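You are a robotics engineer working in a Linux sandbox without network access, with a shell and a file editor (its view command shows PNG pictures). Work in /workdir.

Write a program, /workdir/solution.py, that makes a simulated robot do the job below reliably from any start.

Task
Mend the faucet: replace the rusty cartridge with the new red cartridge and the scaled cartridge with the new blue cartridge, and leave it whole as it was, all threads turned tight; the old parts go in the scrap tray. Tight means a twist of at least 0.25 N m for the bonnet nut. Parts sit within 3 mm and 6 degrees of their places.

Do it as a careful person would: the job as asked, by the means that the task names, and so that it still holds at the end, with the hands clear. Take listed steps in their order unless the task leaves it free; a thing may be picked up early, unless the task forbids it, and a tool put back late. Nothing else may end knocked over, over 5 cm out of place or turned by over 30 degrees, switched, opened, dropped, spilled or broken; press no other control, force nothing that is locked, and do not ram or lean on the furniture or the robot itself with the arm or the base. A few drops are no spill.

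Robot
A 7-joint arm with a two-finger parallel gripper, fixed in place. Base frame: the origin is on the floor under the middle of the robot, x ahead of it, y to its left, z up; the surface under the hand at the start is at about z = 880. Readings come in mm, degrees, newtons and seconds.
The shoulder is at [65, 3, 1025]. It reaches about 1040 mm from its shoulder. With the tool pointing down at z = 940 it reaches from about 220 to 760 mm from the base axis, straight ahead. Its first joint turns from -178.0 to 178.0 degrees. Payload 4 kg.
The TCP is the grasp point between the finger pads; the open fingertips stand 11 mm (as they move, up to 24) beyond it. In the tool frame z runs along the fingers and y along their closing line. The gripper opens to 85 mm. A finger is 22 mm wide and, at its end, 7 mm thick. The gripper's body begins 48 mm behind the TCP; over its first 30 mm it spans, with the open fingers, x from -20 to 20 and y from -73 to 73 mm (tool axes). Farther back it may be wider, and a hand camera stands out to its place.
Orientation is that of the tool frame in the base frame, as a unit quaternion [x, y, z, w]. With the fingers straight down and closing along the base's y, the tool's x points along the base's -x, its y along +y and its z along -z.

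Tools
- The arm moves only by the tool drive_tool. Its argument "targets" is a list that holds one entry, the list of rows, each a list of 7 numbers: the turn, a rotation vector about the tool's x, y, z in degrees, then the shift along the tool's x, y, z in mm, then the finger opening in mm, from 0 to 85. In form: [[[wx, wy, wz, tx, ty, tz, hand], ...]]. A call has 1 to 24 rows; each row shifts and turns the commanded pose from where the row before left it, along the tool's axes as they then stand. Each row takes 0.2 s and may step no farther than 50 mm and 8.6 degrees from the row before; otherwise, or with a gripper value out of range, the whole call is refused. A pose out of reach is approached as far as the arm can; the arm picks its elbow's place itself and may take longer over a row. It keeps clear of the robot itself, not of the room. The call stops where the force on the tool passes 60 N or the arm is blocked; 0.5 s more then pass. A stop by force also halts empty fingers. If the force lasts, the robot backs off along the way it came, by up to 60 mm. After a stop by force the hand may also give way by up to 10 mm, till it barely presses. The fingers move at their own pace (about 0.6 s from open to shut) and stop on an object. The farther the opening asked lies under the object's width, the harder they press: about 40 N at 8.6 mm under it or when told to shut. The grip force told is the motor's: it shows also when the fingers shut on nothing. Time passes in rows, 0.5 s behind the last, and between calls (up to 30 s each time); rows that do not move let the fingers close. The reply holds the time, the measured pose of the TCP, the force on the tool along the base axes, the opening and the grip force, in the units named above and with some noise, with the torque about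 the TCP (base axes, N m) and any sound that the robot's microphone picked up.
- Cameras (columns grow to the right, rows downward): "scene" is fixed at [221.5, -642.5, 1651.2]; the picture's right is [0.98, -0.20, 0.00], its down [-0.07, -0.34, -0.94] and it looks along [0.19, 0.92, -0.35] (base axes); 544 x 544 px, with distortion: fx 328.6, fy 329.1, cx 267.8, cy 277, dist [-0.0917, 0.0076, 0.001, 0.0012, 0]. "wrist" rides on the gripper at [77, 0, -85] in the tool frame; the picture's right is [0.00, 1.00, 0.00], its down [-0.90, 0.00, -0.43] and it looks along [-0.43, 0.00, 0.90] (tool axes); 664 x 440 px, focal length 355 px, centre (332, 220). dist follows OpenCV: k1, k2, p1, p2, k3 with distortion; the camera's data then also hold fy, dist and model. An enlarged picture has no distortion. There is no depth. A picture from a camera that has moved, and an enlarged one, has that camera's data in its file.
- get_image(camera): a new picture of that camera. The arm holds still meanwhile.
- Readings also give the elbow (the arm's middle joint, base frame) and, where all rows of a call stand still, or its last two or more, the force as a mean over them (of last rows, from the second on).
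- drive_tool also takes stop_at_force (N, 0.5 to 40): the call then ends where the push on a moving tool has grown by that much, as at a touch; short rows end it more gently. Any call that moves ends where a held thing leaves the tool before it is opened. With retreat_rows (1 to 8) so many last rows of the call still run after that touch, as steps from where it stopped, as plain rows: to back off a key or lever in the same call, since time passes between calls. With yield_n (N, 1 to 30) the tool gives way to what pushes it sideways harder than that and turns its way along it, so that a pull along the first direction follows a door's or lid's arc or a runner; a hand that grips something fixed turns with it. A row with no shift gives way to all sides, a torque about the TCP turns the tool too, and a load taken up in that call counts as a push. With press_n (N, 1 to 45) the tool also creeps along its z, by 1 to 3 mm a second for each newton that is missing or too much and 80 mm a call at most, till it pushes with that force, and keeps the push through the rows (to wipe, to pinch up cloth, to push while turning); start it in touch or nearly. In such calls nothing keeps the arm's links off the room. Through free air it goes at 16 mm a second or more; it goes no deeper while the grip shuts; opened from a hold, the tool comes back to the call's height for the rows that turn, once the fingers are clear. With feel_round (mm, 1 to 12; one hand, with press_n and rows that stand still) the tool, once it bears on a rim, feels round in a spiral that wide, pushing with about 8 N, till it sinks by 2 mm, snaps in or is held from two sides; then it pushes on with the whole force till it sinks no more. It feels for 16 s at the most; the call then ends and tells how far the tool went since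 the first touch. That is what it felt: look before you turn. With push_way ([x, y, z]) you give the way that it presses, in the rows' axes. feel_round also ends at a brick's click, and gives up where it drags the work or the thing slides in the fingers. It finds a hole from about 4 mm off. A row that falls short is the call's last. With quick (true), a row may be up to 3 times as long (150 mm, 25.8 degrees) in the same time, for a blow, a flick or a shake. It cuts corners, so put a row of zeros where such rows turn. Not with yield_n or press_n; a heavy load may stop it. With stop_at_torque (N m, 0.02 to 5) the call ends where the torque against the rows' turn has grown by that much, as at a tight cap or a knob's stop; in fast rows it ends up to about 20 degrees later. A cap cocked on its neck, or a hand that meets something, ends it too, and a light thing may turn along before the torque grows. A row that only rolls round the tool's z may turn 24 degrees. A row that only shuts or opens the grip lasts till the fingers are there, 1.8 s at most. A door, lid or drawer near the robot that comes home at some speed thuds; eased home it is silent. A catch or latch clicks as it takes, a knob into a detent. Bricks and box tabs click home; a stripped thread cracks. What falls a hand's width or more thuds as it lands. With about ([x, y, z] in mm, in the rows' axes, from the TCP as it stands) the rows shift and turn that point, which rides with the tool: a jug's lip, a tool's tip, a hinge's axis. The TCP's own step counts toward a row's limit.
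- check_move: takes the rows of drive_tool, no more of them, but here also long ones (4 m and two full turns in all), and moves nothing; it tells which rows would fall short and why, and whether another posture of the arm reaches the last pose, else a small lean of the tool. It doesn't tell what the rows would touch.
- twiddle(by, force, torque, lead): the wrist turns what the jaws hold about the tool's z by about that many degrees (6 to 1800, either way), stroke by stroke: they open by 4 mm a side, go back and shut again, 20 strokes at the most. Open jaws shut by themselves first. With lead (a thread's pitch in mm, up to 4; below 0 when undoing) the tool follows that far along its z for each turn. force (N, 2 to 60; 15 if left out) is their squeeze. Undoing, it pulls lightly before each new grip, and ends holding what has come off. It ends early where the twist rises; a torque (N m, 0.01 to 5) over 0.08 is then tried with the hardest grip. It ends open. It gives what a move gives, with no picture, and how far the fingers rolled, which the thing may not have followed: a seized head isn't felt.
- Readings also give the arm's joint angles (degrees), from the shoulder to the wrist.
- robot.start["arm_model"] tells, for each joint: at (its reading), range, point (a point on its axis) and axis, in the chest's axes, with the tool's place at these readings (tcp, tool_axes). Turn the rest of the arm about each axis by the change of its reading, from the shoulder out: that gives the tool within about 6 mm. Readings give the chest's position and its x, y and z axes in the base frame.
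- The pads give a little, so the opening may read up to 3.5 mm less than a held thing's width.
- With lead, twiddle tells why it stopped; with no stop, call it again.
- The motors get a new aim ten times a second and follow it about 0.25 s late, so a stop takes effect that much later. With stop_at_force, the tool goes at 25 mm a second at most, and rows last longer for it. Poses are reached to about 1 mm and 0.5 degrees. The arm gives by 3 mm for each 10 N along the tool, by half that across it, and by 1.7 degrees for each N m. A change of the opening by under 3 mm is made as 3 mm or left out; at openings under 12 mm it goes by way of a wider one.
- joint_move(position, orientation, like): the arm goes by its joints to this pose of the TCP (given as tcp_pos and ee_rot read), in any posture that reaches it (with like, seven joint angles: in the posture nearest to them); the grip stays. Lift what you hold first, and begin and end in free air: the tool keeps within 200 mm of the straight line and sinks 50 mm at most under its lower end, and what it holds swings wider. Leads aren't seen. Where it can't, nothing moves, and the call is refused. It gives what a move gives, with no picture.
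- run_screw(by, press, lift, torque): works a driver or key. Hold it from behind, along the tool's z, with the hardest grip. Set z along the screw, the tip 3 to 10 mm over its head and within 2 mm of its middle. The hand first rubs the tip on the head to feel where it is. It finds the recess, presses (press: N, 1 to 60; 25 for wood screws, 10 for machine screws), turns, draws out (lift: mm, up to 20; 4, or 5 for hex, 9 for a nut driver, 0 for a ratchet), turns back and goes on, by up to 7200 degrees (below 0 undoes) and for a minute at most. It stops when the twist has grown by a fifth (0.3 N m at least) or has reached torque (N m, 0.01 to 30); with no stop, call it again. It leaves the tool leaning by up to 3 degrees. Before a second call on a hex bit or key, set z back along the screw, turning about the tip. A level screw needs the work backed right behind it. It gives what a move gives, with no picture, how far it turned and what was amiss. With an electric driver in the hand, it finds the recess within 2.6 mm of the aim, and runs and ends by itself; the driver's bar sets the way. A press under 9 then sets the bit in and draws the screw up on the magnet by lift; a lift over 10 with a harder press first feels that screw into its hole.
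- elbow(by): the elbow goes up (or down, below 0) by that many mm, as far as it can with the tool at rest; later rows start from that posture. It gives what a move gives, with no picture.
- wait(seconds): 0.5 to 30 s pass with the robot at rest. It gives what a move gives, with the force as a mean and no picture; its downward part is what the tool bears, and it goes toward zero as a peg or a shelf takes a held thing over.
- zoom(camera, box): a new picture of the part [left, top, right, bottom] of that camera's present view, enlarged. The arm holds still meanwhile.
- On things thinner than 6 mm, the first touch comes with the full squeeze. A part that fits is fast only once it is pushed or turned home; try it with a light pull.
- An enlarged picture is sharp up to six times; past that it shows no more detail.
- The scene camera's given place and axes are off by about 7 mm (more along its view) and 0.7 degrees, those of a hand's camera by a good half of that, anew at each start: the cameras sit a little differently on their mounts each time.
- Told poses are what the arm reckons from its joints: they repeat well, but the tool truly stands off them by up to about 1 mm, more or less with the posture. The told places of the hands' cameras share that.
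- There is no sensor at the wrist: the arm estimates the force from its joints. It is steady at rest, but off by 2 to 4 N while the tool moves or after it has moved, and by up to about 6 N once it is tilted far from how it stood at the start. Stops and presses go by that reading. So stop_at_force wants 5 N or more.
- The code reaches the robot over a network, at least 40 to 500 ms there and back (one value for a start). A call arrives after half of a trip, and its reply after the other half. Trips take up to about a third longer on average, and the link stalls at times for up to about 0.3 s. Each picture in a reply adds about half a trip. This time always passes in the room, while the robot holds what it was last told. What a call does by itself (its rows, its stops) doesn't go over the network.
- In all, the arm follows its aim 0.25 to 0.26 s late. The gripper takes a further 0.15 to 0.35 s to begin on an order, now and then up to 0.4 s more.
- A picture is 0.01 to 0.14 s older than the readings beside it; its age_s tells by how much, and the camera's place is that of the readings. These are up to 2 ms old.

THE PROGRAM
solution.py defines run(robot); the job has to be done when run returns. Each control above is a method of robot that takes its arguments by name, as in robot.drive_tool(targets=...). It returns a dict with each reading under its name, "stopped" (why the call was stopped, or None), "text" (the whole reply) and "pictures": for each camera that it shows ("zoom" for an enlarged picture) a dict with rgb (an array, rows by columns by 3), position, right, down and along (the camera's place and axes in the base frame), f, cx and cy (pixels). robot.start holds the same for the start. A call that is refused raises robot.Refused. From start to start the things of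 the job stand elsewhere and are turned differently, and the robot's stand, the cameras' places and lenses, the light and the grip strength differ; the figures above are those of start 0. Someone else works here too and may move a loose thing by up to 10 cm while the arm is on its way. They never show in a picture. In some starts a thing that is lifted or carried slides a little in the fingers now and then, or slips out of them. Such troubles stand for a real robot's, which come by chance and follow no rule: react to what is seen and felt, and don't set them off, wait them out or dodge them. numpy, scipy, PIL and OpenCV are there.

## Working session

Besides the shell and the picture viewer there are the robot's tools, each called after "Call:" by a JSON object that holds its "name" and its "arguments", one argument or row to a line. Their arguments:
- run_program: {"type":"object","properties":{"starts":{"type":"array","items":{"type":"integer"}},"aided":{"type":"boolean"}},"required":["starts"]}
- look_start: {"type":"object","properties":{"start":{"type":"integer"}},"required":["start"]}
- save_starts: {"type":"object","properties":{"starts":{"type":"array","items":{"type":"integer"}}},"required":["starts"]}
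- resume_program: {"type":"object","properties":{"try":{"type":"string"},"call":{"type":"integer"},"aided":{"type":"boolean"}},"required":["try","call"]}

Start 0 reads:
clock: 0.0
tcp_pos: [368.0, 77.4, 1169.0]
ee_rot: [0.001, 1.0, 0.0, -0.001]
force: [0.0, 0.0, 0.1]
wrist_torque: [-0.01, -0.01, 0.0]
grip_width: 85.2
grasp_force: 0.1
joint angles: [118.8, -23.0, 73.1, 84.8, 22.4, 101.4, 137.5]
elbow: [145.1, -135.1, 1414.0]
chest position: [-0.0, -0.1, 1024.8]
chest axes: [[1.0, 0.0, 0.0], [0.0, 1.0, 0.0], [0.0, 0.0, 1.0]]
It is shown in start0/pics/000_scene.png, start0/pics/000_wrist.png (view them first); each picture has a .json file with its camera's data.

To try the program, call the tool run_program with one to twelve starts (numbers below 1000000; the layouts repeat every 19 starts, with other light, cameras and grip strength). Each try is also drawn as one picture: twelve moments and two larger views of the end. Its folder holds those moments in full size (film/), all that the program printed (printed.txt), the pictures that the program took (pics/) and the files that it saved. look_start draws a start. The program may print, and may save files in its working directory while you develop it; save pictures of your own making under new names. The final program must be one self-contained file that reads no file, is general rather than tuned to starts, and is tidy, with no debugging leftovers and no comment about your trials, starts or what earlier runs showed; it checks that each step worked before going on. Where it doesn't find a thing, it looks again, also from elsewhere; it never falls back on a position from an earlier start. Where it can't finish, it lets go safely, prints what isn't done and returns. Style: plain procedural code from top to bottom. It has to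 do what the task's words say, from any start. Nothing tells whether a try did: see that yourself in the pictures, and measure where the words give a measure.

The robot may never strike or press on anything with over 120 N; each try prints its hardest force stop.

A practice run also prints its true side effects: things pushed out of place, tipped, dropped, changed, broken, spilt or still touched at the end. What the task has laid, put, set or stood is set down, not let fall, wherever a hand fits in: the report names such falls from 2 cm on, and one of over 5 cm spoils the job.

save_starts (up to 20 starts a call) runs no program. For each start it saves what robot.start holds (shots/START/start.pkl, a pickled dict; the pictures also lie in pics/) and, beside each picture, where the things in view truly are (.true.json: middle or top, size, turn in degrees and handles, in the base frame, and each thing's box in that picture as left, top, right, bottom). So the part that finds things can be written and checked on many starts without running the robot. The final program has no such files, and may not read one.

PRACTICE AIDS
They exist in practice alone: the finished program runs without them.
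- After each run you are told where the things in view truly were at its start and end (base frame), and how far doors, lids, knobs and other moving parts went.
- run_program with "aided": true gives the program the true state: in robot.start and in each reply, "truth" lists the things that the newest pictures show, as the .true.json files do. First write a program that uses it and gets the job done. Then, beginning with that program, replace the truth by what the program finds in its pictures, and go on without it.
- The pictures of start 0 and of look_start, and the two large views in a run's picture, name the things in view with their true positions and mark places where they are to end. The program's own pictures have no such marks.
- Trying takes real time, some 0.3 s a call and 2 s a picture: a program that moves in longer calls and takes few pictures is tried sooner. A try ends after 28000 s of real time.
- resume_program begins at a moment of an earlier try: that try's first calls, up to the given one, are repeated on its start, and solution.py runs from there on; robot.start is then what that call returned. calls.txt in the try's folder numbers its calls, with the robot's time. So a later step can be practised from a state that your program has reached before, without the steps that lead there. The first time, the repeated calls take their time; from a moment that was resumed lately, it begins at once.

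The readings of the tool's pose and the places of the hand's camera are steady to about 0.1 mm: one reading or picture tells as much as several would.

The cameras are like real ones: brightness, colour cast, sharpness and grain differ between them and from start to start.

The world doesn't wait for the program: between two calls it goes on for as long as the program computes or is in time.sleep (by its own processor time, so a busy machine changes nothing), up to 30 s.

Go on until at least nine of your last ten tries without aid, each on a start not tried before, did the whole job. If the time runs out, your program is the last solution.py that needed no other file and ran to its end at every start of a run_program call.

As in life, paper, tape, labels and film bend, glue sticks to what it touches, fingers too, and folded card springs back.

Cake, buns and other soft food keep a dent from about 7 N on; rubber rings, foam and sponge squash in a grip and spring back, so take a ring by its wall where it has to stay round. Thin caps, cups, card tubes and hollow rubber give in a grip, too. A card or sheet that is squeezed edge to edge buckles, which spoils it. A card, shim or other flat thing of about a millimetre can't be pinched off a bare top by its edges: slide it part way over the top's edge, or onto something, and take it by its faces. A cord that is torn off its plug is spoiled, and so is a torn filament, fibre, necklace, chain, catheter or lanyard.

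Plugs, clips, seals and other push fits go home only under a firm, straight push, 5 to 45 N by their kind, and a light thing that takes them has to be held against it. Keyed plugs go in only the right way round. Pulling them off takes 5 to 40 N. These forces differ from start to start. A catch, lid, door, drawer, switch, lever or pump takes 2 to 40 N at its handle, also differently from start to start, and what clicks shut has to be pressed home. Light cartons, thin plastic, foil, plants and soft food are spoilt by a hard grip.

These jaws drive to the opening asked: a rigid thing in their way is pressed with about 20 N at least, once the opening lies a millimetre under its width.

```bash
cd /workdir; ls -laR . | head -50; cat start0/pics/*.json; nproc; free -g; python3 -c "import numpy, scipy, cv2, PIL, sys; print(sys.version, numpy.__version__, scipy.__version__, cv2.__version__, PIL.__version__)"
```

```text
.:
total 16
drwxr-xr-x  4 agent agent 4096 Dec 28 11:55 .
drwxr-xr-x 22 root  root  4096 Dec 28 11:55 ..
drwxr-xr-x  2 agent agent 4096 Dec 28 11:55 pics
drwxr-xr-x  3 agent agent 4096 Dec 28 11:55 start0

./pics:
total 8
drwxr-xr-x 2 agent agent 4096 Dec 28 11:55 .
drwxr-xr-x 4 agent agent 4096 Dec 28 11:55 ..

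./start0:
total 12
drwxr-xr-x 3 agent agent 4096 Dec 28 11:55 .
drwxr-xr-x 4 agent agent 4096 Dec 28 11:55 ..
drwxr-xr-x 2 agent agent 4096 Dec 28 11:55 pics

./start0/pics:
total 824
drwxr-xr-x 2 agent agent   4096 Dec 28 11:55 .
drwxr-xr-x 3 agent agent   4096 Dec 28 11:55 ..
-rw-r--r-- 1 agent agent    272 Jan  1  1970 000_scene.json
-rw-r--r-- 1 agent agent 451632 Jan  1  1970 000_scene.png
-rw-r--r-- 1 agent agent    193 Jan  1  1970 000_wrist.json
-rw-r--r-- 1 agent agent 370082 Jan  1  1970 000_wrist.png
{"position": [221.5, -642.5, 1651.2], "right": [0.9801, -0.1983, 0.0], "down": [-0.069, -0.3408, -0.9376], "along": [0.1859, 0.919, -0.3477], "f": 328.6, "cx": 267.8, "cy": 277.0, "fy": 329.1, "dist": [-0.0917, 0.0076, 0.001, 0.0012, 0], "model": "radial", "age_s": 0.022}{"position": [290.7, 77.2, 1254.2], "right": [0.0008, 1.0, -0.001], "down": [0.9031, -0.0003, 0.4296], "along": [0.4296, -0.0012, -0.9031], "f": 355.3, "cx": 332.0, "cy": 220.0, "age_s": 0.042}2
               total        used        free      shared  buff/cache   available
Mem:               3           0           3           0           0           3
Swap:              0           0           0
3.13.15 (main, Aug  5 2026, 12:25:43) [GCC 15.3.0] 2.3.5 1.16.1 4.12.0 12.3.0
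```

View /workdir/start0/pics/000_scene.png

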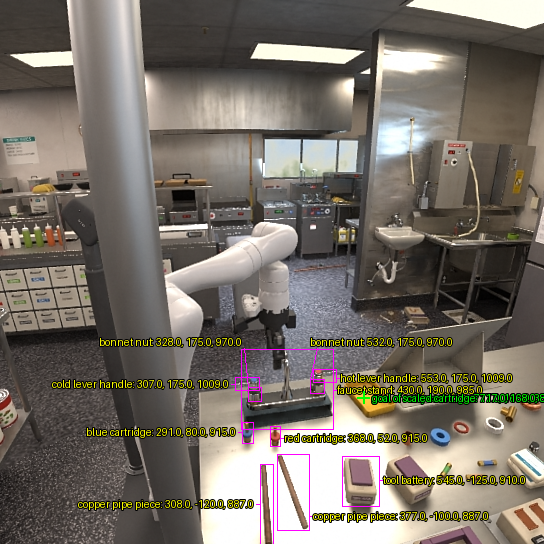

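View /workdir/start0/pics/000_wrist.png

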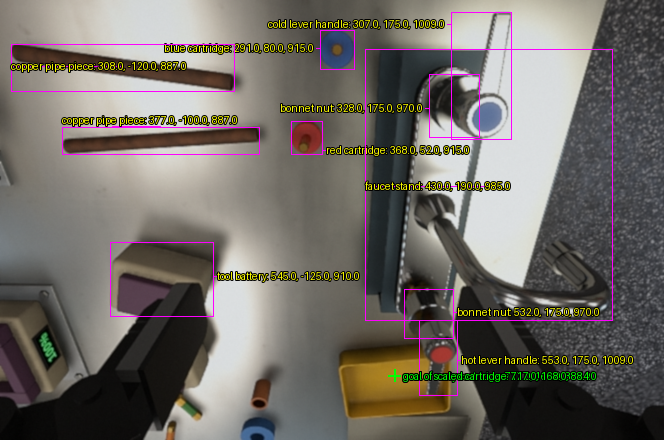

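Call:
{"name": "save_starts", "arguments": {
  "starts": [0,1,2,3,4,5,6,7,8,9,10,11,12,13,14,15,16,17,18]
}}

```text
shots/0: start.pkl, pics/000_scene.true.json, pics/000_wrist.true.json
shots/1: start.pkl, pics/000_scene.true.json, pics/000_wrist.true.json
shots/2: start.pkl, pics/000_scene.true.json, pics/000_wrist.true.json
shots/3: start.pkl, pics/000_scene.true.json, pics/000_wrist.true.json
shots/4: start.pkl, pics/000_scene.true.json, pics/000_wrist.true.json
shots/5: start.pkl, pics/000_scene.true.json, pics/000_wrist.true.json
shots/6: start.pkl, pics/000_scene.true.json, pics/000_wrist.true.json
shots/7: start.pkl, pics/000_scene.true.json, pics/000_wrist.true.json
shots/8: start.pkl, pics/000_scene.true.json, pics/000_wrist.true.json
shots/9: start.pkl, pics/000_scene.true.json, pics/000_wrist.true.json
shots/10: start.pkl, pics/000_scene.true.json, pics/000_wrist.true.json
shots/11: start.pkl, pics/000_scene.true.json, pics/000_wrist.true.json
shots/12: start.pkl, pics/000_scene.true.json, pics/000_wrist.true.json
shots/13: start.pkl, pics/000_scene.true.json, pics/000_wrist.true.json
shots/14: start.pkl, pics/000_scene.true.json, pics/000_wrist.true.json
shots/15: start.pkl, pics/000_scene.true.json, pics/000_wrist.true.json
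shots/16: start.pkl, pics/000_scene.true.json, pics/000_wrist.true.json
shots/17: start.pkl, pics/000_scene.true.json, pics/000_wrist.true.json
shots/18: start.pkl, pics/000_scene.true.json, pics/000_wrist.true.json
```

```bash
cd /workdir; ls -R shots/0; cat shots/0/pics/000_scene.true.json; echo; cat shots/0/pics/000_wrist.true.json; python3 -c "
import pickle
d=pickle.load(open('shots/0/start.pkl','rb'))
for k,v in d.items():
    if k!='pictures': print(k, v)
    else:
        for c,p in v.items(): print(c,{a:(b if a!='rgb' else b.shape) for a,b in p.items()})
"
```

```text
shots/0:
pics
start.pkl

shots/0/pics:
000_scene.json
000_scene.png
000_scene.true.json
000_wrist.json
000_wrist.png
000_wrist.true.json
{"time_s": 0.0, "things": [{"name": "red cartridge", "centre": [368.0, 52.0, 915.0], "size": [30.0, 30.0, 69.0], "yaw": 35.0, "tilt": 0, "foot_top_z": [880.0, 949.0], "box": [270, 426, 280, 446]}, {"name": "blue cartridge", "centre": [291.0, 80.0, 915.0], "size": [30.0, 30.0, 69.0], "yaw": 96.0, "tilt": 0, "foot_top_z": [880.0, 949.0], "box": [242, 422, 253, 443]}, {"name": "bonnet nut", "centre": [532.0, 175.0, 970.0], "size": [43.0, 43.0, 26.0], "yaw": -180.0, "tilt": 0, "foot_top_z": [957.0, 983.0], "box": [310, 379, 324, 393]}, {"name": "hot lever handle", "centre": [553.0, 175.0, 1009.0], "size": [73.0, 29.0, 28.0], "yaw": -180.0, "tilt": 0, "foot_top_z": [995.0, 1024.0], "box": [313, 369, 336, 382]}, {"name": "bonnet nut", "centre": [328.0, 175.0, 970.0], "size": [43.0, 43.0, 26.0], "yaw": -180.0, "tilt": 0, "foot_top_z": [957.0, 983.0], "box": [248, 387, 261, 401]}, {"name": "cold lever handle", "centre": [307.0, 175.0, 1009.0], "size": [73.0, 29.0, 28.0], "yaw": -180.0, "tilt": 0, "foot_top_z": [995.0, 1024.0], "box": [235, 377, 259, 390]}, {"name": "faucet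 scrap", "top": [717.0, 168.0, 884.0], "size": [104.0, 144.0], "yaw": -172.0}, {"name": "faucet stand", "centre": [430.0, 190.0, 985.0], "size": [280.0, 141.0, 211.0], "yaw": -180.0, "tilt": 0, "foot_top_z": [880.0, 1091.0], "box": [241, 349, 333, 429]}, {"name": "copper pipe piece", "centre": [377.0, -100.0, 887.0], "size": [200.0, 16.0, 16.0], "yaw": 94.0, "tilt": 22, "foot_top_z": [877.0, 898.0], "box": [277, 454, 309, 530]}, {"name": "copper pipe piece", "centre": [308.0, -120.0, 887.0], "size": [200.0, 16.0, 16.0], "yaw": 83.0, "tilt": 22, "foot_top_z": [877.0, 898.0], "box": [260, 464, 273, 546]}, {"name": "tool battery", "centre": [545.0, -125.0, 910.0], "size": [70.0, 100.0, 61.0], "yaw": -17.0, "tilt": 0, "foot_top_z": [880.0, 941.0], "box": [342, 456, 379, 506]}]}
{"time_s": 0.0, "things": [{"name": "red cartridge", "centre": [368.0, 52.0, 915.0], "size": [30.0, 30.0, 69.0], "yaw": 35.0, "tilt": 0, "foot_top_z": [880.0, 949.0], "box": [291, 121, 322, 154]}, {"name": "blue cartridge", "centre": [291.0, 80.0, 915.0], "size": [30.0, 30.0, 69.0], "yaw": 96.0, "tilt": 0, "foot_top_z": [880.0, 949.0], "box": [320, 30, 354, 69]}, {"name": "bonnet nut", "centre": [532.0, 175.0, 970.0], "size": [43.0, 43.0, 26.0], "yaw": -180.0, "tilt": 0, "foot_top_z": [957.0, 983.0], "box": [404, 289, 453, 338]}, {"name": "hot lever handle", "centre": [553.0, 175.0, 1009.0], "size": [73.0, 29.0, 28.0], "yaw": -180.0, "tilt": 0, "foot_top_z": [995.0, 1024.0], "box": [419, 320, 457, 395]}, {"name": "bonnet nut", "centre": [328.0, 175.0, 970.0], "size": [43.0, 43.0, 26.0], "yaw": -180.0, "tilt": 0, "foot_top_z": [957.0, 983.0], "box": [429, 74, 479, 137]}, {"name": "cold lever handle", "centre": [307.0, 175.0, 1009.0], "size": [73.0, 29.0, 28.0], "yaw": -180.0, "tilt": 0, "foot_top_z": [995.0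, 1024.0], "box": [451, 12, 511, 139]}, {"name": "faucet scrap", "top": [717.0, 168.0, 884.0], "size": [104.0, 144.0], "yaw": -172.0}, {"name": "faucet stand", "centre": [430.0, 190.0, 985.0], "size": [280.0, 141.0, 211.0], "yaw": -180.0, "tilt": 0, "foot_top_z": [880.0, 1091.0], "box": [365, 49, 612, 320]}, {"name": "copper pipe piece", "centre": [377.0, -100.0, 887.0], "size": [200.0, 16.0, 16.0], "yaw": 94.0, "tilt": 22, "foot_top_z": [877.0, 898.0], "box": [62, 127, 259, 154]}, {"name": "copper pipe piece", "centre": [308.0, -120.0, 887.0], "size": [200.0, 16.0, 16.0], "yaw": 83.0, "tilt": 22, "foot_top_z": [877.0, 898.0], "box": [11, 44, 234, 91]}, {"name": "tool battery", "centre": [545.0, -125.0, 910.0], "size": [70.0, 100.0, 61.0], "yaw": -17.0, "tilt": 0, "foot_top_z": [880.0, 941.0], "box": [110, 242, 213, 316]}]}stopped None
text clock: 0.0
tcp_pos: [368.0, 77.4, 1169.0]
ee_rot: [0.001, 1.0, 0.0, -0.001]
force: [0.0, 0.0, 0.1]
wrist_torque: [-0.01, -0.01, 0.0]
grip_width: 85.2
grasp_force: 0.1
joint angles: [118.8, -23.0, 73.1, 84.8, 22.4, 101.4, 137.5]
elbow: [145.1, -135.1, 1414.0]
chest position: [-0.0, -0.1, 1024.8]
chest axes: [[1.0, 0.0, 0.0], [0.0, 1.0, 0.0], [0.0, 0.0, 1.0]]
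clock 0.0
tcp_pos [368.0, 77.4, 1169.0]
ee_rot [0.001, 1.0, 0.0, -0.001]
force [0.0, 0.0, 0.1]
wrist_torque [-0.01, -0.01, 0.0]
grip_width 85.2
grasp_force 0.1
joint angles [118.8, -23.0, 73.1, 84.8, 22.4, 101.4, 137.5]
elbow [145.1, -135.1, 1414.0]
chest position [-0.0, -0.1, 1024.8]
chest axes [[1.0, 0.0, 0.0], [0.0, 1.0, 0.0], [0.0, 0.0, 1.0]]
scene {'position': array([ 221.5, -642.5, 1651.2]), 'right': array([ 0.9801, -0.1983,  0.    ]), 'down': array([-0.069 , -0.3408, -0.9376]), 'along': array([ 0.1859,  0.919 , -0.3477]), 'f': 328.6, 'cx': 267.8, 'cy': 277.0, 'fy': 329.1, 'dist': array([-0.0917,  0.0076,  0.001 ,  0.0012,  0.    ]), 'model': 'radial', 'age_s': 0.022, 'rgb': (544, 544, 3)}
wrist {'position': array([ 290.7,   77.2, 1254.2]), 'right': array([ 8.e-04,  1.e+00, -1.e-03]), 'down': array([ 9.031e-01, -3.000e-04,  4.296e-01]), 'along': array([ 0.4296, -0.0012, -0.9031]), 'f': 355.3, 'cx': 332.0, 'cy': 220.0, 'age_s': 0.042, 'rgb': (440, 664, 3)}
arm_model {'at': [118.83, -23.05, 73.13, 84.81, 22.42, 101.41, 137.45], 'range': [[-175.0, 175.0], [-126.0, 126.0], [-175.0, 175.0], [2.0, 145.0], [-175.0, 175.0], [-117.0, 117.0], [-175.0, 175.0]], 'point': [[60.0, 0.0, -128.4], [64.7, 2.6, 0.0], [110.0, -66.5, 193.6], [145.4, -134.6, 389.6], [291.9, 7.3, 432.9], [368.5, 77.5, 453.7], [368.1, 77.6, 286.2]], 'axis': [[0.0, 0.0, 1.0], [-0.876, -0.4823, 0.0], [-0.1888, 0.3429, -0.9202], [-0.6789, 0.6315, 0.3746], [-0.7237, -0.6615, -0.1964], [-0.6748, 0.738, 0.0007], [0.0016, 0.0005, 1.0]], 'slides': [False, False, False, False, False, False, False], 'tcp': [367.9, 77.5, 144.2], 'tool_axes': [[-1.0, 0.0019, 0.0016], [0.0019, 1.0, -0.0005], [-0.0016, -0.0005, -1.0]]}
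```

```bash
cd /workdir; cat > /tmp/summ.py <<'E'
import pickle, json
for s in range(19):
    d=pickle.load(open(f'shots/{s}/start.pkl','rb'))
    print('---',s,d['tcp_pos'],d['ee_rot'],d['joint angles'],d['chest position'], 'scene',d['pictures']['scene']['position'],d['pictures']['scene']['along'],d['pictures']['scene']['rgb'].shape,d['pictures']['wrist']['f'],d['pictures']['wrist']['rgb'].shape, d['pictures']['wrist'].get('dist'))
    seen={}
    for c in ('scene','wrist'):
        for t in json.load(open(f'shots/{s}/pics/000_{c}.true.json'))['things']:
            k=(t['name'],tuple(t.get('centre',t.get('top'))))
            seen.setdefault(k,[t,''])[1]+=c[0]
    for k,(t,c) in seen.items():
        print('   ',c,t['name'],k[1],t['size'],t['yaw'],t.get('foot_top_z'))
E
python3 /tmp/summ.py
```

```text
--- 0 [368.0, 77.4, 1169.0] [0.001, 1.0, 0.0, -0.001] [118.8, -23.0, 73.1, 84.8, 22.4, 101.4, 137.5] [-0.0, -0.1, 1024.8] scene [ 221.5 -642.5 1651.2] [ 0.1859  0.919  -0.3477] (544, 544, 3) 355.3 (440, 664, 3) None
    sw red cartridge (368.0, 52.0, 915.0) [30.0, 30.0, 69.0] 35.0 [880.0, 949.0]
    sw blue cartridge (291.0, 80.0, 915.0) [30.0, 30.0, 69.0] 96.0 [880.0, 949.0]
    sw bonnet nut (532.0, 175.0, 970.0) [43.0, 43.0, 26.0] -180.0 [957.0, 983.0]
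    sw hot lever handle (553.0, 175.0, 1009.0) [73.0, 29.0, 28.0] -180.0 [995.0, 1024.0]
    sw bonnet nut (328.0, 175.0, 970.0) [43.0, 43.0, 26.0] -180.0 [957.0, 983.0]
    sw cold lever handle (307.0, 175.0, 1009.0) [73.0, 29.0, 28.0] -180.0 [995.0, 1024.0]
    sw faucet scrap (717.0, 168.0, 884.0) [104.0, 144.0] -172.0 None
    sw faucet stand (430.0, 190.0, 985.0) [280.0, 141.0, 211.0] -180.0 [880.0, 1091.0]
    sw copper pipe piece (377.0, -100.0, 887.0) [200.0, 16.0, 16.0] 94.0 [877.0, 898.0]
    sw copper pipe piece (308.0, -120.0, 887.0) [200.0, 16.0, 16.0] 83.0 [877.0, 898.0]
    sw tool battery (545.0, -125.0, 910.0) [70.0, 100.0, 61.0] -17.0 [880.0, 941.0]
--- 1 [400.3, -226.0, 1160.1] [0.0, 1.0, 0.0, 0.0] [-19.4, 13.2, 19.8, 70.9, -4.4, 96.6, -141.8] [0.1, 0.1, 1024.7] scene [ 220.3 -646.8 1646.5] [ 0.0374  0.3915 -0.9194] (544, 544, 3) 355.3 (440, 664, 3) None
    sw red cartridge (114.0, -248.0, 915.0) [30.0, 30.0, 69.0] 133.0 [880.0, 949.0]
    sw blue cartridge (177.0, -234.0, 915.0) [30.0, 30.0, 69.0] -42.0 [880.0, 949.0]
    sw bonnet nut (175.0, -532.0, 970.0) [43.0, 43.0, 26.0] 90.0 [957.0, 983.0]
    sw hot lever handle (175.0, -553.0, 1009.0) [73.0, 29.0, 28.0] 90.0 [995.0, 1024.0]
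    sw bonnet nut (175.0, -328.0, 970.0) [43.0, 43.0, 26.0] 90.0 [957.0, 983.0]
    sw cold lever handle (175.0, -307.0, 1009.0) [73.0, 29.0, 28.0] 90.0 [995.0, 1024.0]
    sw faucet scrap (101.0, -642.0, 884.0) [104.0, 144.0] 89.0 None
    sw faucet stand (190.0, -430.0, 985.0) [280.0, 141.0, 211.0] 90.0 [880.0, 1091.0]
--- 2 [448.0, 34.4, 1137.2] [0.0, 1.0, 0.0, 0.001] [-42.5, 24.3, -75.2, 76.8, 23.6, 96.0, 151.4] [-0.0, -0.0, 1024.8] scene [  55.  -498.3 1647.7] [ 0.6056  0.2131 -0.7667] (544, 544, 3) 355.3 (440, 664, 3) None
    sw red cartridge (385.0, 50.0, 915.0) [30.0, 30.0, 69.0] -107.0 [880.0, 949.0]
    sw blue cartridge (270.0, -53.0, 915.0) [30.0, 30.0, 69.0] -120.0 [880.0, 949.0]
    sw bonnet nut (570.0, -181.0, 970.0) [43.0, 43.0, 26.0] 135.0 [957.0, 983.0]
    sw hot lever handle (586.0, -197.0, 1009.0) [73.0, 29.0, 28.0] 135.0 [995.0, 1024.0]
    sw bonnet nut (427.0, -38.0, 970.0) [43.0, 43.0, 26.0] 135.0 [957.0, 983.0]
    sw cold lever handle (411.0, -22.0, 1009.0) [73.0, 29.0, 28.0] 135.0 [995.0, 1024.0]
    sw faucet scrap (665.0, -318.0, 884.0) [104.0, 144.0] 149.0 None
    sw faucet stand (509.0, -99.0, 985.0) [280.0, 141.0, 211.0] 135.0 [880.0, 1091.0]
    sw copper pipe piece (266.0, -267.0, 887.0) [200.0, 16.0, 16.0] 49.0 [877.0, 898.0]
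    sw copper pipe piece (203.0, -232.0, 887.0) [200.0, 16.0, 16.0] 38.0 [877.0, 898.0]
--- 3 [367.0, 81.7, 1136.5] [0.001, 1.0, 0.0, 0.0] [-56.5, 17.9, -93.7, 88.0, 17.9, 93.0, 143.6] [0.0, 0.1, 1024.8] scene [ 399.8 -645.5 1647.2] [-0.0224  0.5589 -0.8289] (544, 544, 3) 355.3 (440, 664, 3) None
    sw red cartridge (261.0, 75.0, 915.0) [30.0, 30.0, 69.0] -14.0 [880.0, 949.0]
    sw blue cartridge (241.0, 140.0, 915.0) [30.0, 30.0, 69.0] -11.0 [880.0, 949.0]
    sw bonnet nut (582.0, 25.0, 970.0) [43.0, 43.0, 26.0] -180.0 [957.0, 983.0]
    sw hot lever handle (603.0, 25.0, 1009.0) [73.0, 29.0, 28.0] -180.0 [995.0, 1024.0]
    sw bonnet nut (378.0, 25.0, 970.0) [43.0, 43.0, 26.0] -180.0 [957.0, 983.0]
    sw cold lever handle (357.0, 25.0, 1009.0) [73.0, 29.0, 28.0] -180.0 [995.0, 1024.0]
    sw rusty cartridge (582.0, 25.0, 979.0) [30.0, 30.0, 69.0] -180.0 [944.0, 1013.0]
    sw faucet scrap (718.0, -30.0, 884.0) [104.0, 144.0] 155.0 None
    sw faucet stand (480.0, 40.0, 985.0) [280.0, 141.0, 211.0] -180.0 [880.0, 1091.0]
    sw copper pipe piece (427.0, -250.0, 887.0) [200.0, 16.0, 16.0] 94.0 [877.0, 898.0]
    sw copper pipe piece (358.0, -270.0, 887.0) [200.0, 16.0, 16.0] 83.0 [877.0, 898.0]
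    sw scrap tray (718.0, -30.0, 895.0) [110.0, 150.0, 30.0] 155.0 [880.0, 910.0]Traceback (most recent call last):
  File "/tmp/summ.py", line 11, in <module>
    print('   ',c,t['name'],k[1],t['size'],t['yaw'],t.get('foot_top_z'))
                                 ~^^^^^^^^
KeyError: 'size'
```

```bash
cd /workdir; mkdir -p v; python3 -c "
from PIL import Image
for name,rng in (('a',range(0,9)),('b',range(9,19))):
    W=Image.new('RGB',(664*3,440*((len(rng)+2)//3)))
    for i,s in enumerate(rng):
        W.paste(Image.open(f'shots/{s}/pics/000_wrist.png'),(664*(i%3),440*(i//3)))
    W.save(f'v/wr_{name}.png')
W=Image.new('RGB',(400*5,400*4))
for s in range(19):
    W.paste(Image.open(f'shots/{s}/pics/000_scene.png').resize((400,400)),(400*(s%5),400*(s//5)))
W.save('v/sc.png')
"
```

```text
(no output)
```

```bash
cd /workdir; sed -i "s/t\['size'\],t\['yaw'\]/t.get('size'),t.get('yaw')/" /tmp/summ.py; python3 /tmp/summ.py | sed -n '43,400p' | grep -v -e 'bonnet' -e 'copper' | cut -c1-220
```

```text
    sw scrap tray (718.0, -30.0, 895.0) [110.0, 150.0, 30.0] 155.0 [880.0, 910.0]
    sw drain drawer (604.0, 26.0, 761.0) None None None
--- 4 [180.3, -330.3, 1208.3] [0.0, 1.0, 0.0, 0.0] [-53.0, 6.0, 20.4, 70.5, -2.2, 103.8, -107.2] [-0.0, -0.1, 1024.6] scene [ 222.1 -496.3 1487. ] [ 0.2594  0.4534 -0.8527] (544, 544, 3) 355.3 (440, 664, 3) None
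    sw red cartridge (334.0, -57.0, 915.0) [30.0, 30.0, 69.0] -166.0 [880.0, 949.0]
    sw blue cartridge (256.0, -167.0, 915.0) [30.0, 30.0, 69.0] -114.0 [880.0, 949.0]
    sw hot lever handle (550.0, -303.0, 1009.0) [73.0, 29.0, 28.0] 135.0 [995.0, 1024.0]
    sw cold lever handle (376.0, -128.0, 1009.0) [73.0, 29.0, 28.0] 135.0 [995.0, 1024.0]
    sw rusty cartridge (535.0, -287.0, 979.0) [30.0, 30.0, 69.0] 135.0 [944.0, 1013.0]
    sw faucet scrap (662.0, -354.0, 884.0) [104.0, 144.0] 117.0 None
    sw tool battery (333.0, -509.0, 910.0) [70.0, 100.0, 61.0] -62.0 [880.0, 941.0]
    sw faucet stand (474.0, -205.0, 985.0) [280.0, 141.0, 211.0] 135.0 [880.0, 1091.0]
--- 5 [374.9, 40.4, 1136.8] [0.001, 1.0, 0.003, 0.0] [-63.2, 21.4, -97.4, 88.0, 21.0, 94.3, 146.9] [0.0, 0.0, 1024.7] scene [ 220.4  644.9 1487.6] [ 0.0428 -0.6212 -0.7825] (544, 544, 3) 355.3 (440, 664, 3) None
    sw red cartridge (657.0, 308.0, 915.0) [30.0, 30.0, 69.0] -166.0 [880.0, 949.0]
    sw blue cartridge (263.0, 155.0, 915.0) [30.0, 30.0, 69.0] 108.0 [880.0, 949.0]
    sw hot lever handle (603.0, 225.0, 1009.0) [73.0, 29.0, 28.0] -180.0 [995.0, 1024.0]
    sw cold lever handle (357.0, 225.0, 1009.0) [73.0, 29.0, 28.0] -180.0 [995.0, 1024.0]
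    sw scaled cartridge (378.0, 225.0, 979.0) [30.0, 30.0, 69.0] -180.0 [944.0, 1013.0]
    sw faucet scrap (725.0, 156.0, 884.0) [104.0, 144.0] -179.0 None
    sw faucet stand (480.0, 240.0, 985.0) [280.0, 141.0, 211.0] -180.0 [880.0, 1091.0]
    sw tool battery (595.0, -75.0, 910.0) [70.0, 100.0, 61.0] -17.0 [880.0, 941.0]
    sw tool battery (720.0, -100.0, 910.0) [70.0, 100.0, 61.0] 9.0 [880.0, 941.0]
    sw scrap tray (725.0, 156.0, 895.0) [110.0, 150.0, 30.0] -179.0 [880.0, 910.0]
--- 6 [375.2, -17.7, 1187.3] [-0.002, 1.0, 0.001, -0.001] [106.4, -27.5, 69.2, 81.3, 26.7, 107.3, 149.0] [0.1, -0.0, 1024.9] scene [  54.5 -497.2 1647.7] [ 0.5472  0.3406 -0.7645] (544, 544, 3) 355.3 (440, 664, 3) None
    sw red cartridge (241.0, -84.0, 915.0) [30.0, 30.0, 69.0] 93.0 [880.0, 949.0]
    sw blue cartridge (299.0, -7.0, 915.0) [30.0, 30.0, 69.0] 173.0 [880.0, 949.0]
    sw hot lever handle (550.0, -232.0, 1009.0) [73.0, 29.0, 28.0] 135.0 [995.0, 1024.0]
    sw cold lever handle (376.0, -58.0, 1009.0) [73.0, 29.0, 28.0] 135.0 [995.0, 1024.0]
    sw rusty cartridge (535.0, -217.0, 979.0) [30.0, 30.0, 69.0] 135.0 [944.0, 1013.0]
    sw faucet scrap (590.0, -373.0, 884.0) [104.0, 144.0] 148.0 None
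    sw faucet stand (474.0, -134.0, 985.0) [280.0, 141.0, 211.0] 135.0 [880.0, 1091.0]
--- 7 [376.3, 7.8, 1166.5] [0.0, 1.0, 0.0, 0.001] [112.6, -31.1, 66.8, 85.5, 29.6, 105.7, 139.5] [0.1, 0.0, 1025.0] scene [ 224.  -644.2 1489.7] [ 0.4861  0.7048 -0.5167] (544, 544, 3) 355.3 (440, 664, 3) None
    sw red cartridge (244.0, 300.0, 915.0) [30.0, 30.0, 69.0] -147.0 [880.0, 949.0]
    sw blue cartridge (371.0, 146.0, 915.0) [30.0, 30.0, 69.0] 45.0 [880.0, 949.0]
    sw hot lever handle (553.0, 275.0, 1009.0) [73.0, 29.0, 28.0] -180.0 [995.0, 1024.0]
    sw cold lever handle (307.0, 275.0, 1009.0) [73.0, 29.0, 28.0] -180.0 [995.0, 1024.0]
    sw rusty cartridge (532.0, 275.0, 979.0) [30.0, 30.0, 69.0] -180.0 [944.0, 1013.0]
    sw faucet scrap (647.0, 190.0, 884.0) [104.0, 144.0] -176.0 None
    sw tool battery (545.0, -25.0, 910.0) [70.0, 100.0, 61.0] -17.0 [880.0, 941.0]
    sw faucet stand (430.0, 290.0, 985.0) [280.0, 141.0, 211.0] -180.0 [880.0, 1091.0]
    sw tool battery (670.0, -50.0, 910.0) [70.0, 100.0, 61.0] 9.0 [880.0, 941.0]
    sw scrap tray (647.0, 190.0, 895.0) [110.0, 150.0, 30.0] -176.0 [880.0, 910.0]
--- 8 [269.7, 262.6, 1198.0] [0.0, 1.0, 0.0, 0.0] [51.8, 3.8, 0.8, 74.7, -0.1, 101.6, 128.9] [0.0, 0.1, 1024.8] scene [ 221.7 -493.9 1648.7] [ 0.2026  0.7382 -0.6435] (544, 544, 3) 355.3 (440, 664, 3) None
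    sw red cartridge (443.0, 28.0, 915.0) [30.0, 30.0, 69.0] -89.0 [880.0, 949.0]
    sw blue cartridge (378.0, 19.0, 915.0) [30.0, 30.0, 69.0] -116.0 [880.0, 949.0]
    sw hot lever handle (603.0, 125.0, 1009.0) [73.0, 29.0, 28.0] 180.0 [995.0, 1024.0]
    sw cold lever handle (357.0, 125.0, 1009.0) [73.0, 29.0, 28.0] 180.0 [995.0, 1024.0]
    sw rusty cartridge (582.0, 125.0, 979.0) [30.0, 30.0, 69.0] -180.0 [944.0, 1013.0]
    sw faucet scrap (726.0, 108.0, 884.0) [104.0, 144.0] 157.0 None
    sw faucet stand (480.0, 140.0, 985.0) [280.0, 141.0, 211.0] 180.0 [880.0, 1091.0]
--- 9 [431.3, -159.1, 1137.0] [0.001, 1.0, 0.0, 0.0] [-2.3, 12.6, 28.0, 76.5, -5.9, 92.3, -150.6] [0.1, 0.0, 1024.9] scene [  55.3 -498.1 1488.2] [ 0.6568  0.2404 -0.7147] (544, 544, 3) 355.3 (440, 664, 3) None
    sw red cartridge (400.0, -252.0, 915.0) [30.0, 30.0, 69.0] -135.0 [880.0, 949.0]
    sw blue cartridge (242.0, -482.0, 915.0) [30.0, 30.0, 69.0] 17.0 [880.0, 949.0]
    sw hot lever handle (375.0, -553.0, 1009.0) [73.0, 29.0, 28.0] 90.0 [995.0, 1024.0]
    sw cold lever handle (375.0, -307.0, 1009.0) [73.0, 29.0, 28.0] 90.0 [995.0, 1024.0]
    sw faucet scrap (342.0, -663.0, 884.0) [104.0, 144.0] 95.0 None
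    sw faucet stand (390.0, -430.0, 985.0) [280.0, 141.0, 211.0] 90.0 [880.0, 1091.0]
--- 10 [431.2, 3.4, 1137.4] [0.0, 1.0, 0.0, 0.001] [121.5, -32.3, 80.6, 83.0, 32.5, 100.8, 144.2] [0.1, -0.1, 1024.8] scene [ 222.8 -646.6 1647.1] [ 0.3385  0.4079 -0.848 ] (544, 544, 3) 355.3 (440, 664, 3) None
    sw red cartridge (450.0, 42.0, 915.0) [30.0, 30.0, 69.0] 140.0 [880.0, 949.0]
    sw blue cartridge (319.0, -24.0, 915.0) [30.0, 30.0, 69.0] 23.0 [880.0, 949.0]
    sw hot lever handle (550.0, -232.0, 1009.0) [73.0, 29.0, 28.0] 135.0 [995.0, 1024.0]
    sw cold lever handle (376.0, -58.0, 1009.0) [73.0, 29.0, 28.0] 135.0 [995.0, 1024.0]
    sw faucet scrap (663.0, -306.0, 884.0) [104.0, 144.0] 114.0 None
    sw faucet stand (474.0, -134.0, 985.0) [280.0, 141.0, 211.0] 135.0 [880.0, 1091.0]
--- 11 [375.4, -19.1, 1203.7] [0.002, 1.0, -0.001, 0.0] [105.6, -24.7, 71.5, 77.8, 24.7, 108.8, 152.4] [-0.1, -0.1, 1024.8] scene [  55.  -645.7 1649.1] [ 0.6013  0.5238 -0.6034] (544, 544, 3) 355.3 (440, 664, 3) None
    sw red cartridge (389.0, 55.0, 915.0) [30.0, 30.0, 69.0] -128.0 [880.0, 949.0]
    sw blue cartridge (406.0, 111.0, 915.0) [30.0, 30.0, 69.0] 20.0 [880.0, 949.0]
    sw hot lever handle (586.0, -197.0, 1009.0) [73.0, 29.0, 28.0] 135.0 [995.0, 1024.0]
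    sw cold lever handle (411.0, -22.0, 1009.0) [73.0, 29.0, 28.0] 135.0 [995.0, 1024.0]
    sw faucet scrap (687.0, -270.0, 884.0) [104.0, 144.0] 139.0 None
    sw faucet stand (509.0, -98.0, 985.0) [280.0, 141.0, 211.0] 135.0 [880.0, 1091.0]
--- 12 [135.1, 351.3, 1137.2] [0.001, 1.0, 0.001, 0.0] [77.6, 6.1, -0.2, 83.3, 0.0, 90.6, 102.2] [-0.0, -0.1, 1024.7] scene [ 398.3 -644.7 1648.1] [-0.2119  0.6555 -0.7249] (544, 544, 3) 355.3 (440, 664, 3) None
    sw red cartridge (209.0, 356.0, 915.0) [30.0, 30.0, 69.0] 159.0 [880.0, 949.0]
    sw blue cartridge (291.0, 161.0, 915.0) [30.0, 30.0, 69.0] 176.0 [880.0, 949.0]
    sw hot lever handle (553.0, 275.0, 1009.0) [73.0, 29.0, 28.0] -180.0 [995.0, 1024.0]
    sw cold lever handle (307.0, 275.0, 1009.0) [73.0, 29.0, 28.0] -180.0 [995.0, 1024.0]
    sw scaled cartridge (328.0, 275.0, 979.0) [30.0, 30.0, 69.0] -180.0 [944.0, 1013.0]
    sw faucet scrap (646.0, 278.0, 884.0) [104.0, 144.0] -179.0 None
    sw faucet stand (430.0, 290.0, 985.0) [280.0, 141.0, 211.0] -180.0 [880.0, 1091.0]
--- 13 [443.1, -76.4, 1137.0] [0.0, 1.0, 0.0, 0.001] [18.8, 11.3, 39.0, 79.2, -7.1, 91.9, -160.6] [0.0, -0.0, 1024.6] scene [  53.6 -644.6 1649. ] [ 0.4322  0.6676 -0.6062] (544, 544, 3) 355.3 (440, 664, 3) None
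    sw red cartridge (409.0, 41.0, 915.0) [30.0, 30.0, 69.0] -32.0 [880.0, 949.0]
    sw blue cartridge (254.0, -111.0, 915.0) [30.0, 30.0, 69.0] 128.0 [880.0, 949.0]
    sw hot lever handle (586.0, -267.0, 1009.0) [73.0, 29.0, 28.0] 135.0 [995.0, 1024.0]
    sw cold lever handle (411.0, -93.0, 1009.0) [73.0, 29.0, 28.0] 135.0 [995.0, 1024.0]
    sw rusty cartridge (570.0, -252.0, 979.0) [30.0, 30.0, 69.0] 135.0 [944.0, 1013.0]
    sw faucet scrap (685.0, -375.0, 884.0) [104.0, 144.0] 154.0 None
    sw faucet stand (509.0, -169.0, 985.0) [280.0, 141.0, 211.0] 135.0 [880.0, 1091.0]
--- 14 [394.6, 235.4, 1168.4] [-0.001, 1.0, 0.0, -0.001] [28.0, 13.9, -9.8, 68.2, 2.3, 98.2, 142.9] [0.1, 0.0, 1024.7] scene [ 401.5 -492.7 1490.6] [ 0.1793  0.8906 -0.418 ] (544, 544, 3) 355.3 (440, 664, 3) None
    sw red cartridge (263.0, 40.0, 915.0) [30.0, 30.0, 69.0] -134.0 [880.0, 949.0]
    sw blue cartridge (184.0, 298.0, 915.0) [30.0, 30.0, 69.0] -22.0 [880.0, 949.0]
    sw hot lever handle (553.0, 175.0, 1009.0) [73.0, 29.0, 28.0] -180.0 [995.0, 1024.0]
    sw cold lever handle (307.0, 175.0, 1009.0) [73.0, 29.0, 28.0] -180.0 [995.0, 1024.0]
    sw faucet scrap (654.0, 165.0, 884.0) [104.0, 144.0] 177.0 None
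    sw faucet stand (430.0, 190.0, 985.0) [280.0, 141.0, 211.0] -180.0 [880.0, 1091.0]
    sw scrap tray (654.0, 165.0, 895.0) [110.0, 150.0, 30.0] 177.0 [880.0, 910.0]
    sw drain drawer (554.0, 176.0, 761.0) None None None
--- 15 [357.8, -114.5, 1183.7] [0.0, 1.0, 0.0, 0.0] [-10.3, 0.9, 11.3, 80.4, -0.2, 98.7, -158.4] [-0.1, -0.1, 1024.9] scene [ 221.6  496.2 1647. ] [ 0.1981 -0.4724 -0.8588] (544, 544, 3) 355.3 (440, 664, 3) None
    sw red cartridge (299.0, 259.0, 915.0) [30.0, 30.0, 69.0] -52.0 [880.0, 949.0]
    sw blue cartridge (234.0, 266.0, 915.0) [30.0, 30.0, 69.0] 85.0 [880.0, 949.0]
    sw hot lever handle (603.0, 175.0, 1009.0) [73.0, 29.0, 28.0] 180.0 [995.0, 1024.0]
    sw cold lever handle (357.0, 175.0, 1009.0) [73.0, 29.0, 28.0] 180.0 [995.0, 1024.0]
    sw rusty cartridge (582.0, 175.0, 979.0) [30.0, 30.0, 69.0] -180.0 [944.0, 1013.0]
    sw faucet scrap (701.0, 166.0, 884.0) [104.0, 144.0] 173.0 None
    sw tool battery (595.0, -125.0, 910.0) [70.0, 100.0, 61.0] -17.0 [880.0, 941.0]
    sw faucet stand (480.0, 190.0, 985.0) [280.0, 141.0, 211.0] 180.0 [880.0, 1091.0]
--- 16 [202.9, 317.1, 1136.9] [0.0, 1.0, 0.001, -0.001] [63.9, 4.5, -1.7, 85.0, 0.0, 90.3, 114.4] [0.1, 0.0, 1024.9] scene [ 220.5 -644.3 1648.2] [ 0.0581  0.7008 -0.711 ] (544, 544, 3) 355.3 (440, 664, 3) None
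    sw red cartridge (198.0, 361.0, 915.0) [30.0, 30.0, 69.0] -57.0 [880.0, 949.0]
    sw blue cartridge (245.0, 144.0, 915.0) [30.0, 30.0, 69.0] 136.0 [880.0, 949.0]
    sw hot lever handle (553.0, 275.0, 1009.0) [73.0, 29.0, 28.0] -180.0 [995.0, 1024.0]
    sw cold lever handle (307.0, 275.0, 1009.0) [73.0, 29.0, 28.0] -180.0 [995.0, 1024.0]
    sw faucet scrap (657.0, 271.0, 884.0) [104.0, 144.0] -176.0 None
    sw faucet stand (430.0, 290.0, 985.0) [280.0, 141.0, 211.0] -180.0 [880.0, 1091.0]
--- 17 [376.9, 1.0, 1137.0] [-0.003, 1.0, -0.003, 0.0] [-112.8, -27.8, -71.8, 88.1, -26.5, 99.9, -141.5] [0.1, 0.1, 1024.8] scene [ 223.   646.3 1487.3] [ 0.3607 -0.4518 -0.8159] (544, 544, 3) 355.3 (440, 664, 3) None
    sw red cartridge (313.0, 189.0, 915.0) [30.0, 30.0, 69.0] 13.0 [880.0, 949.0]
    sw blue cartridge (200.0, 207.0, 915.0) [30.0, 30.0, 69.0] 178.0 [880.0, 949.0]
    sw hot lever handle (409.0, 444.0, 1009.0) [73.0, 29.0, 28.0] -135.0 [995.0, 1024.0]
    sw cold lever handle (235.0, 270.0, 1009.0) [73.0, 29.0, 28.0] -135.0 [995.0, 1024.0]
    sw faucet scrap (526.0, 502.0, 884.0) [104.0, 144.0] -160.0 None
    sw tool battery (615.0, 226.0, 910.0) [70.0, 100.0, 61.0] 28.0 [880.0, 941.0]
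    sw faucet stand (311.0, 368.0, 985.0) [280.0, 141.0, 211.0] -135.0 [880.0, 1091.0]
--- 18 [98.4, 362.8, 1201.5] [0.0, 1.0, 0.001, 0.0] [85.0, 7.8, 1.6, 69.4, -0.2, 102.7, 96.5] [-0.1, 0.0, 1024.9] scene [ 219.7  647.  1646.4] [-0.0297 -0.3562 -0.9339] (544, 544, 3) 355.3 (440, 664, 3) None
    sw red cartridge (497.0, 446.0, 915.0) [30.0, 30.0, 69.0] -26.0 [880.0, 949.0]
    sw blue cartridge (506.0, 204.0, 915.0) [30.0, 30.0, 69.0] -36.0 [880.0, 949.0]
    sw hot lever handle (603.0, 325.0, 1009.0) [73.0, 29.0, 28.0] -180.0 [995.0, 1024.0]
    sw cold lever handle (357.0, 325.0, 1009.0) [73.0, 29.0, 28.0] -180.0 [995.0, 1024.0]
    sw faucet scrap (733.0, 319.0, 884.0) [104.0, 144.0] 153.0 None
```

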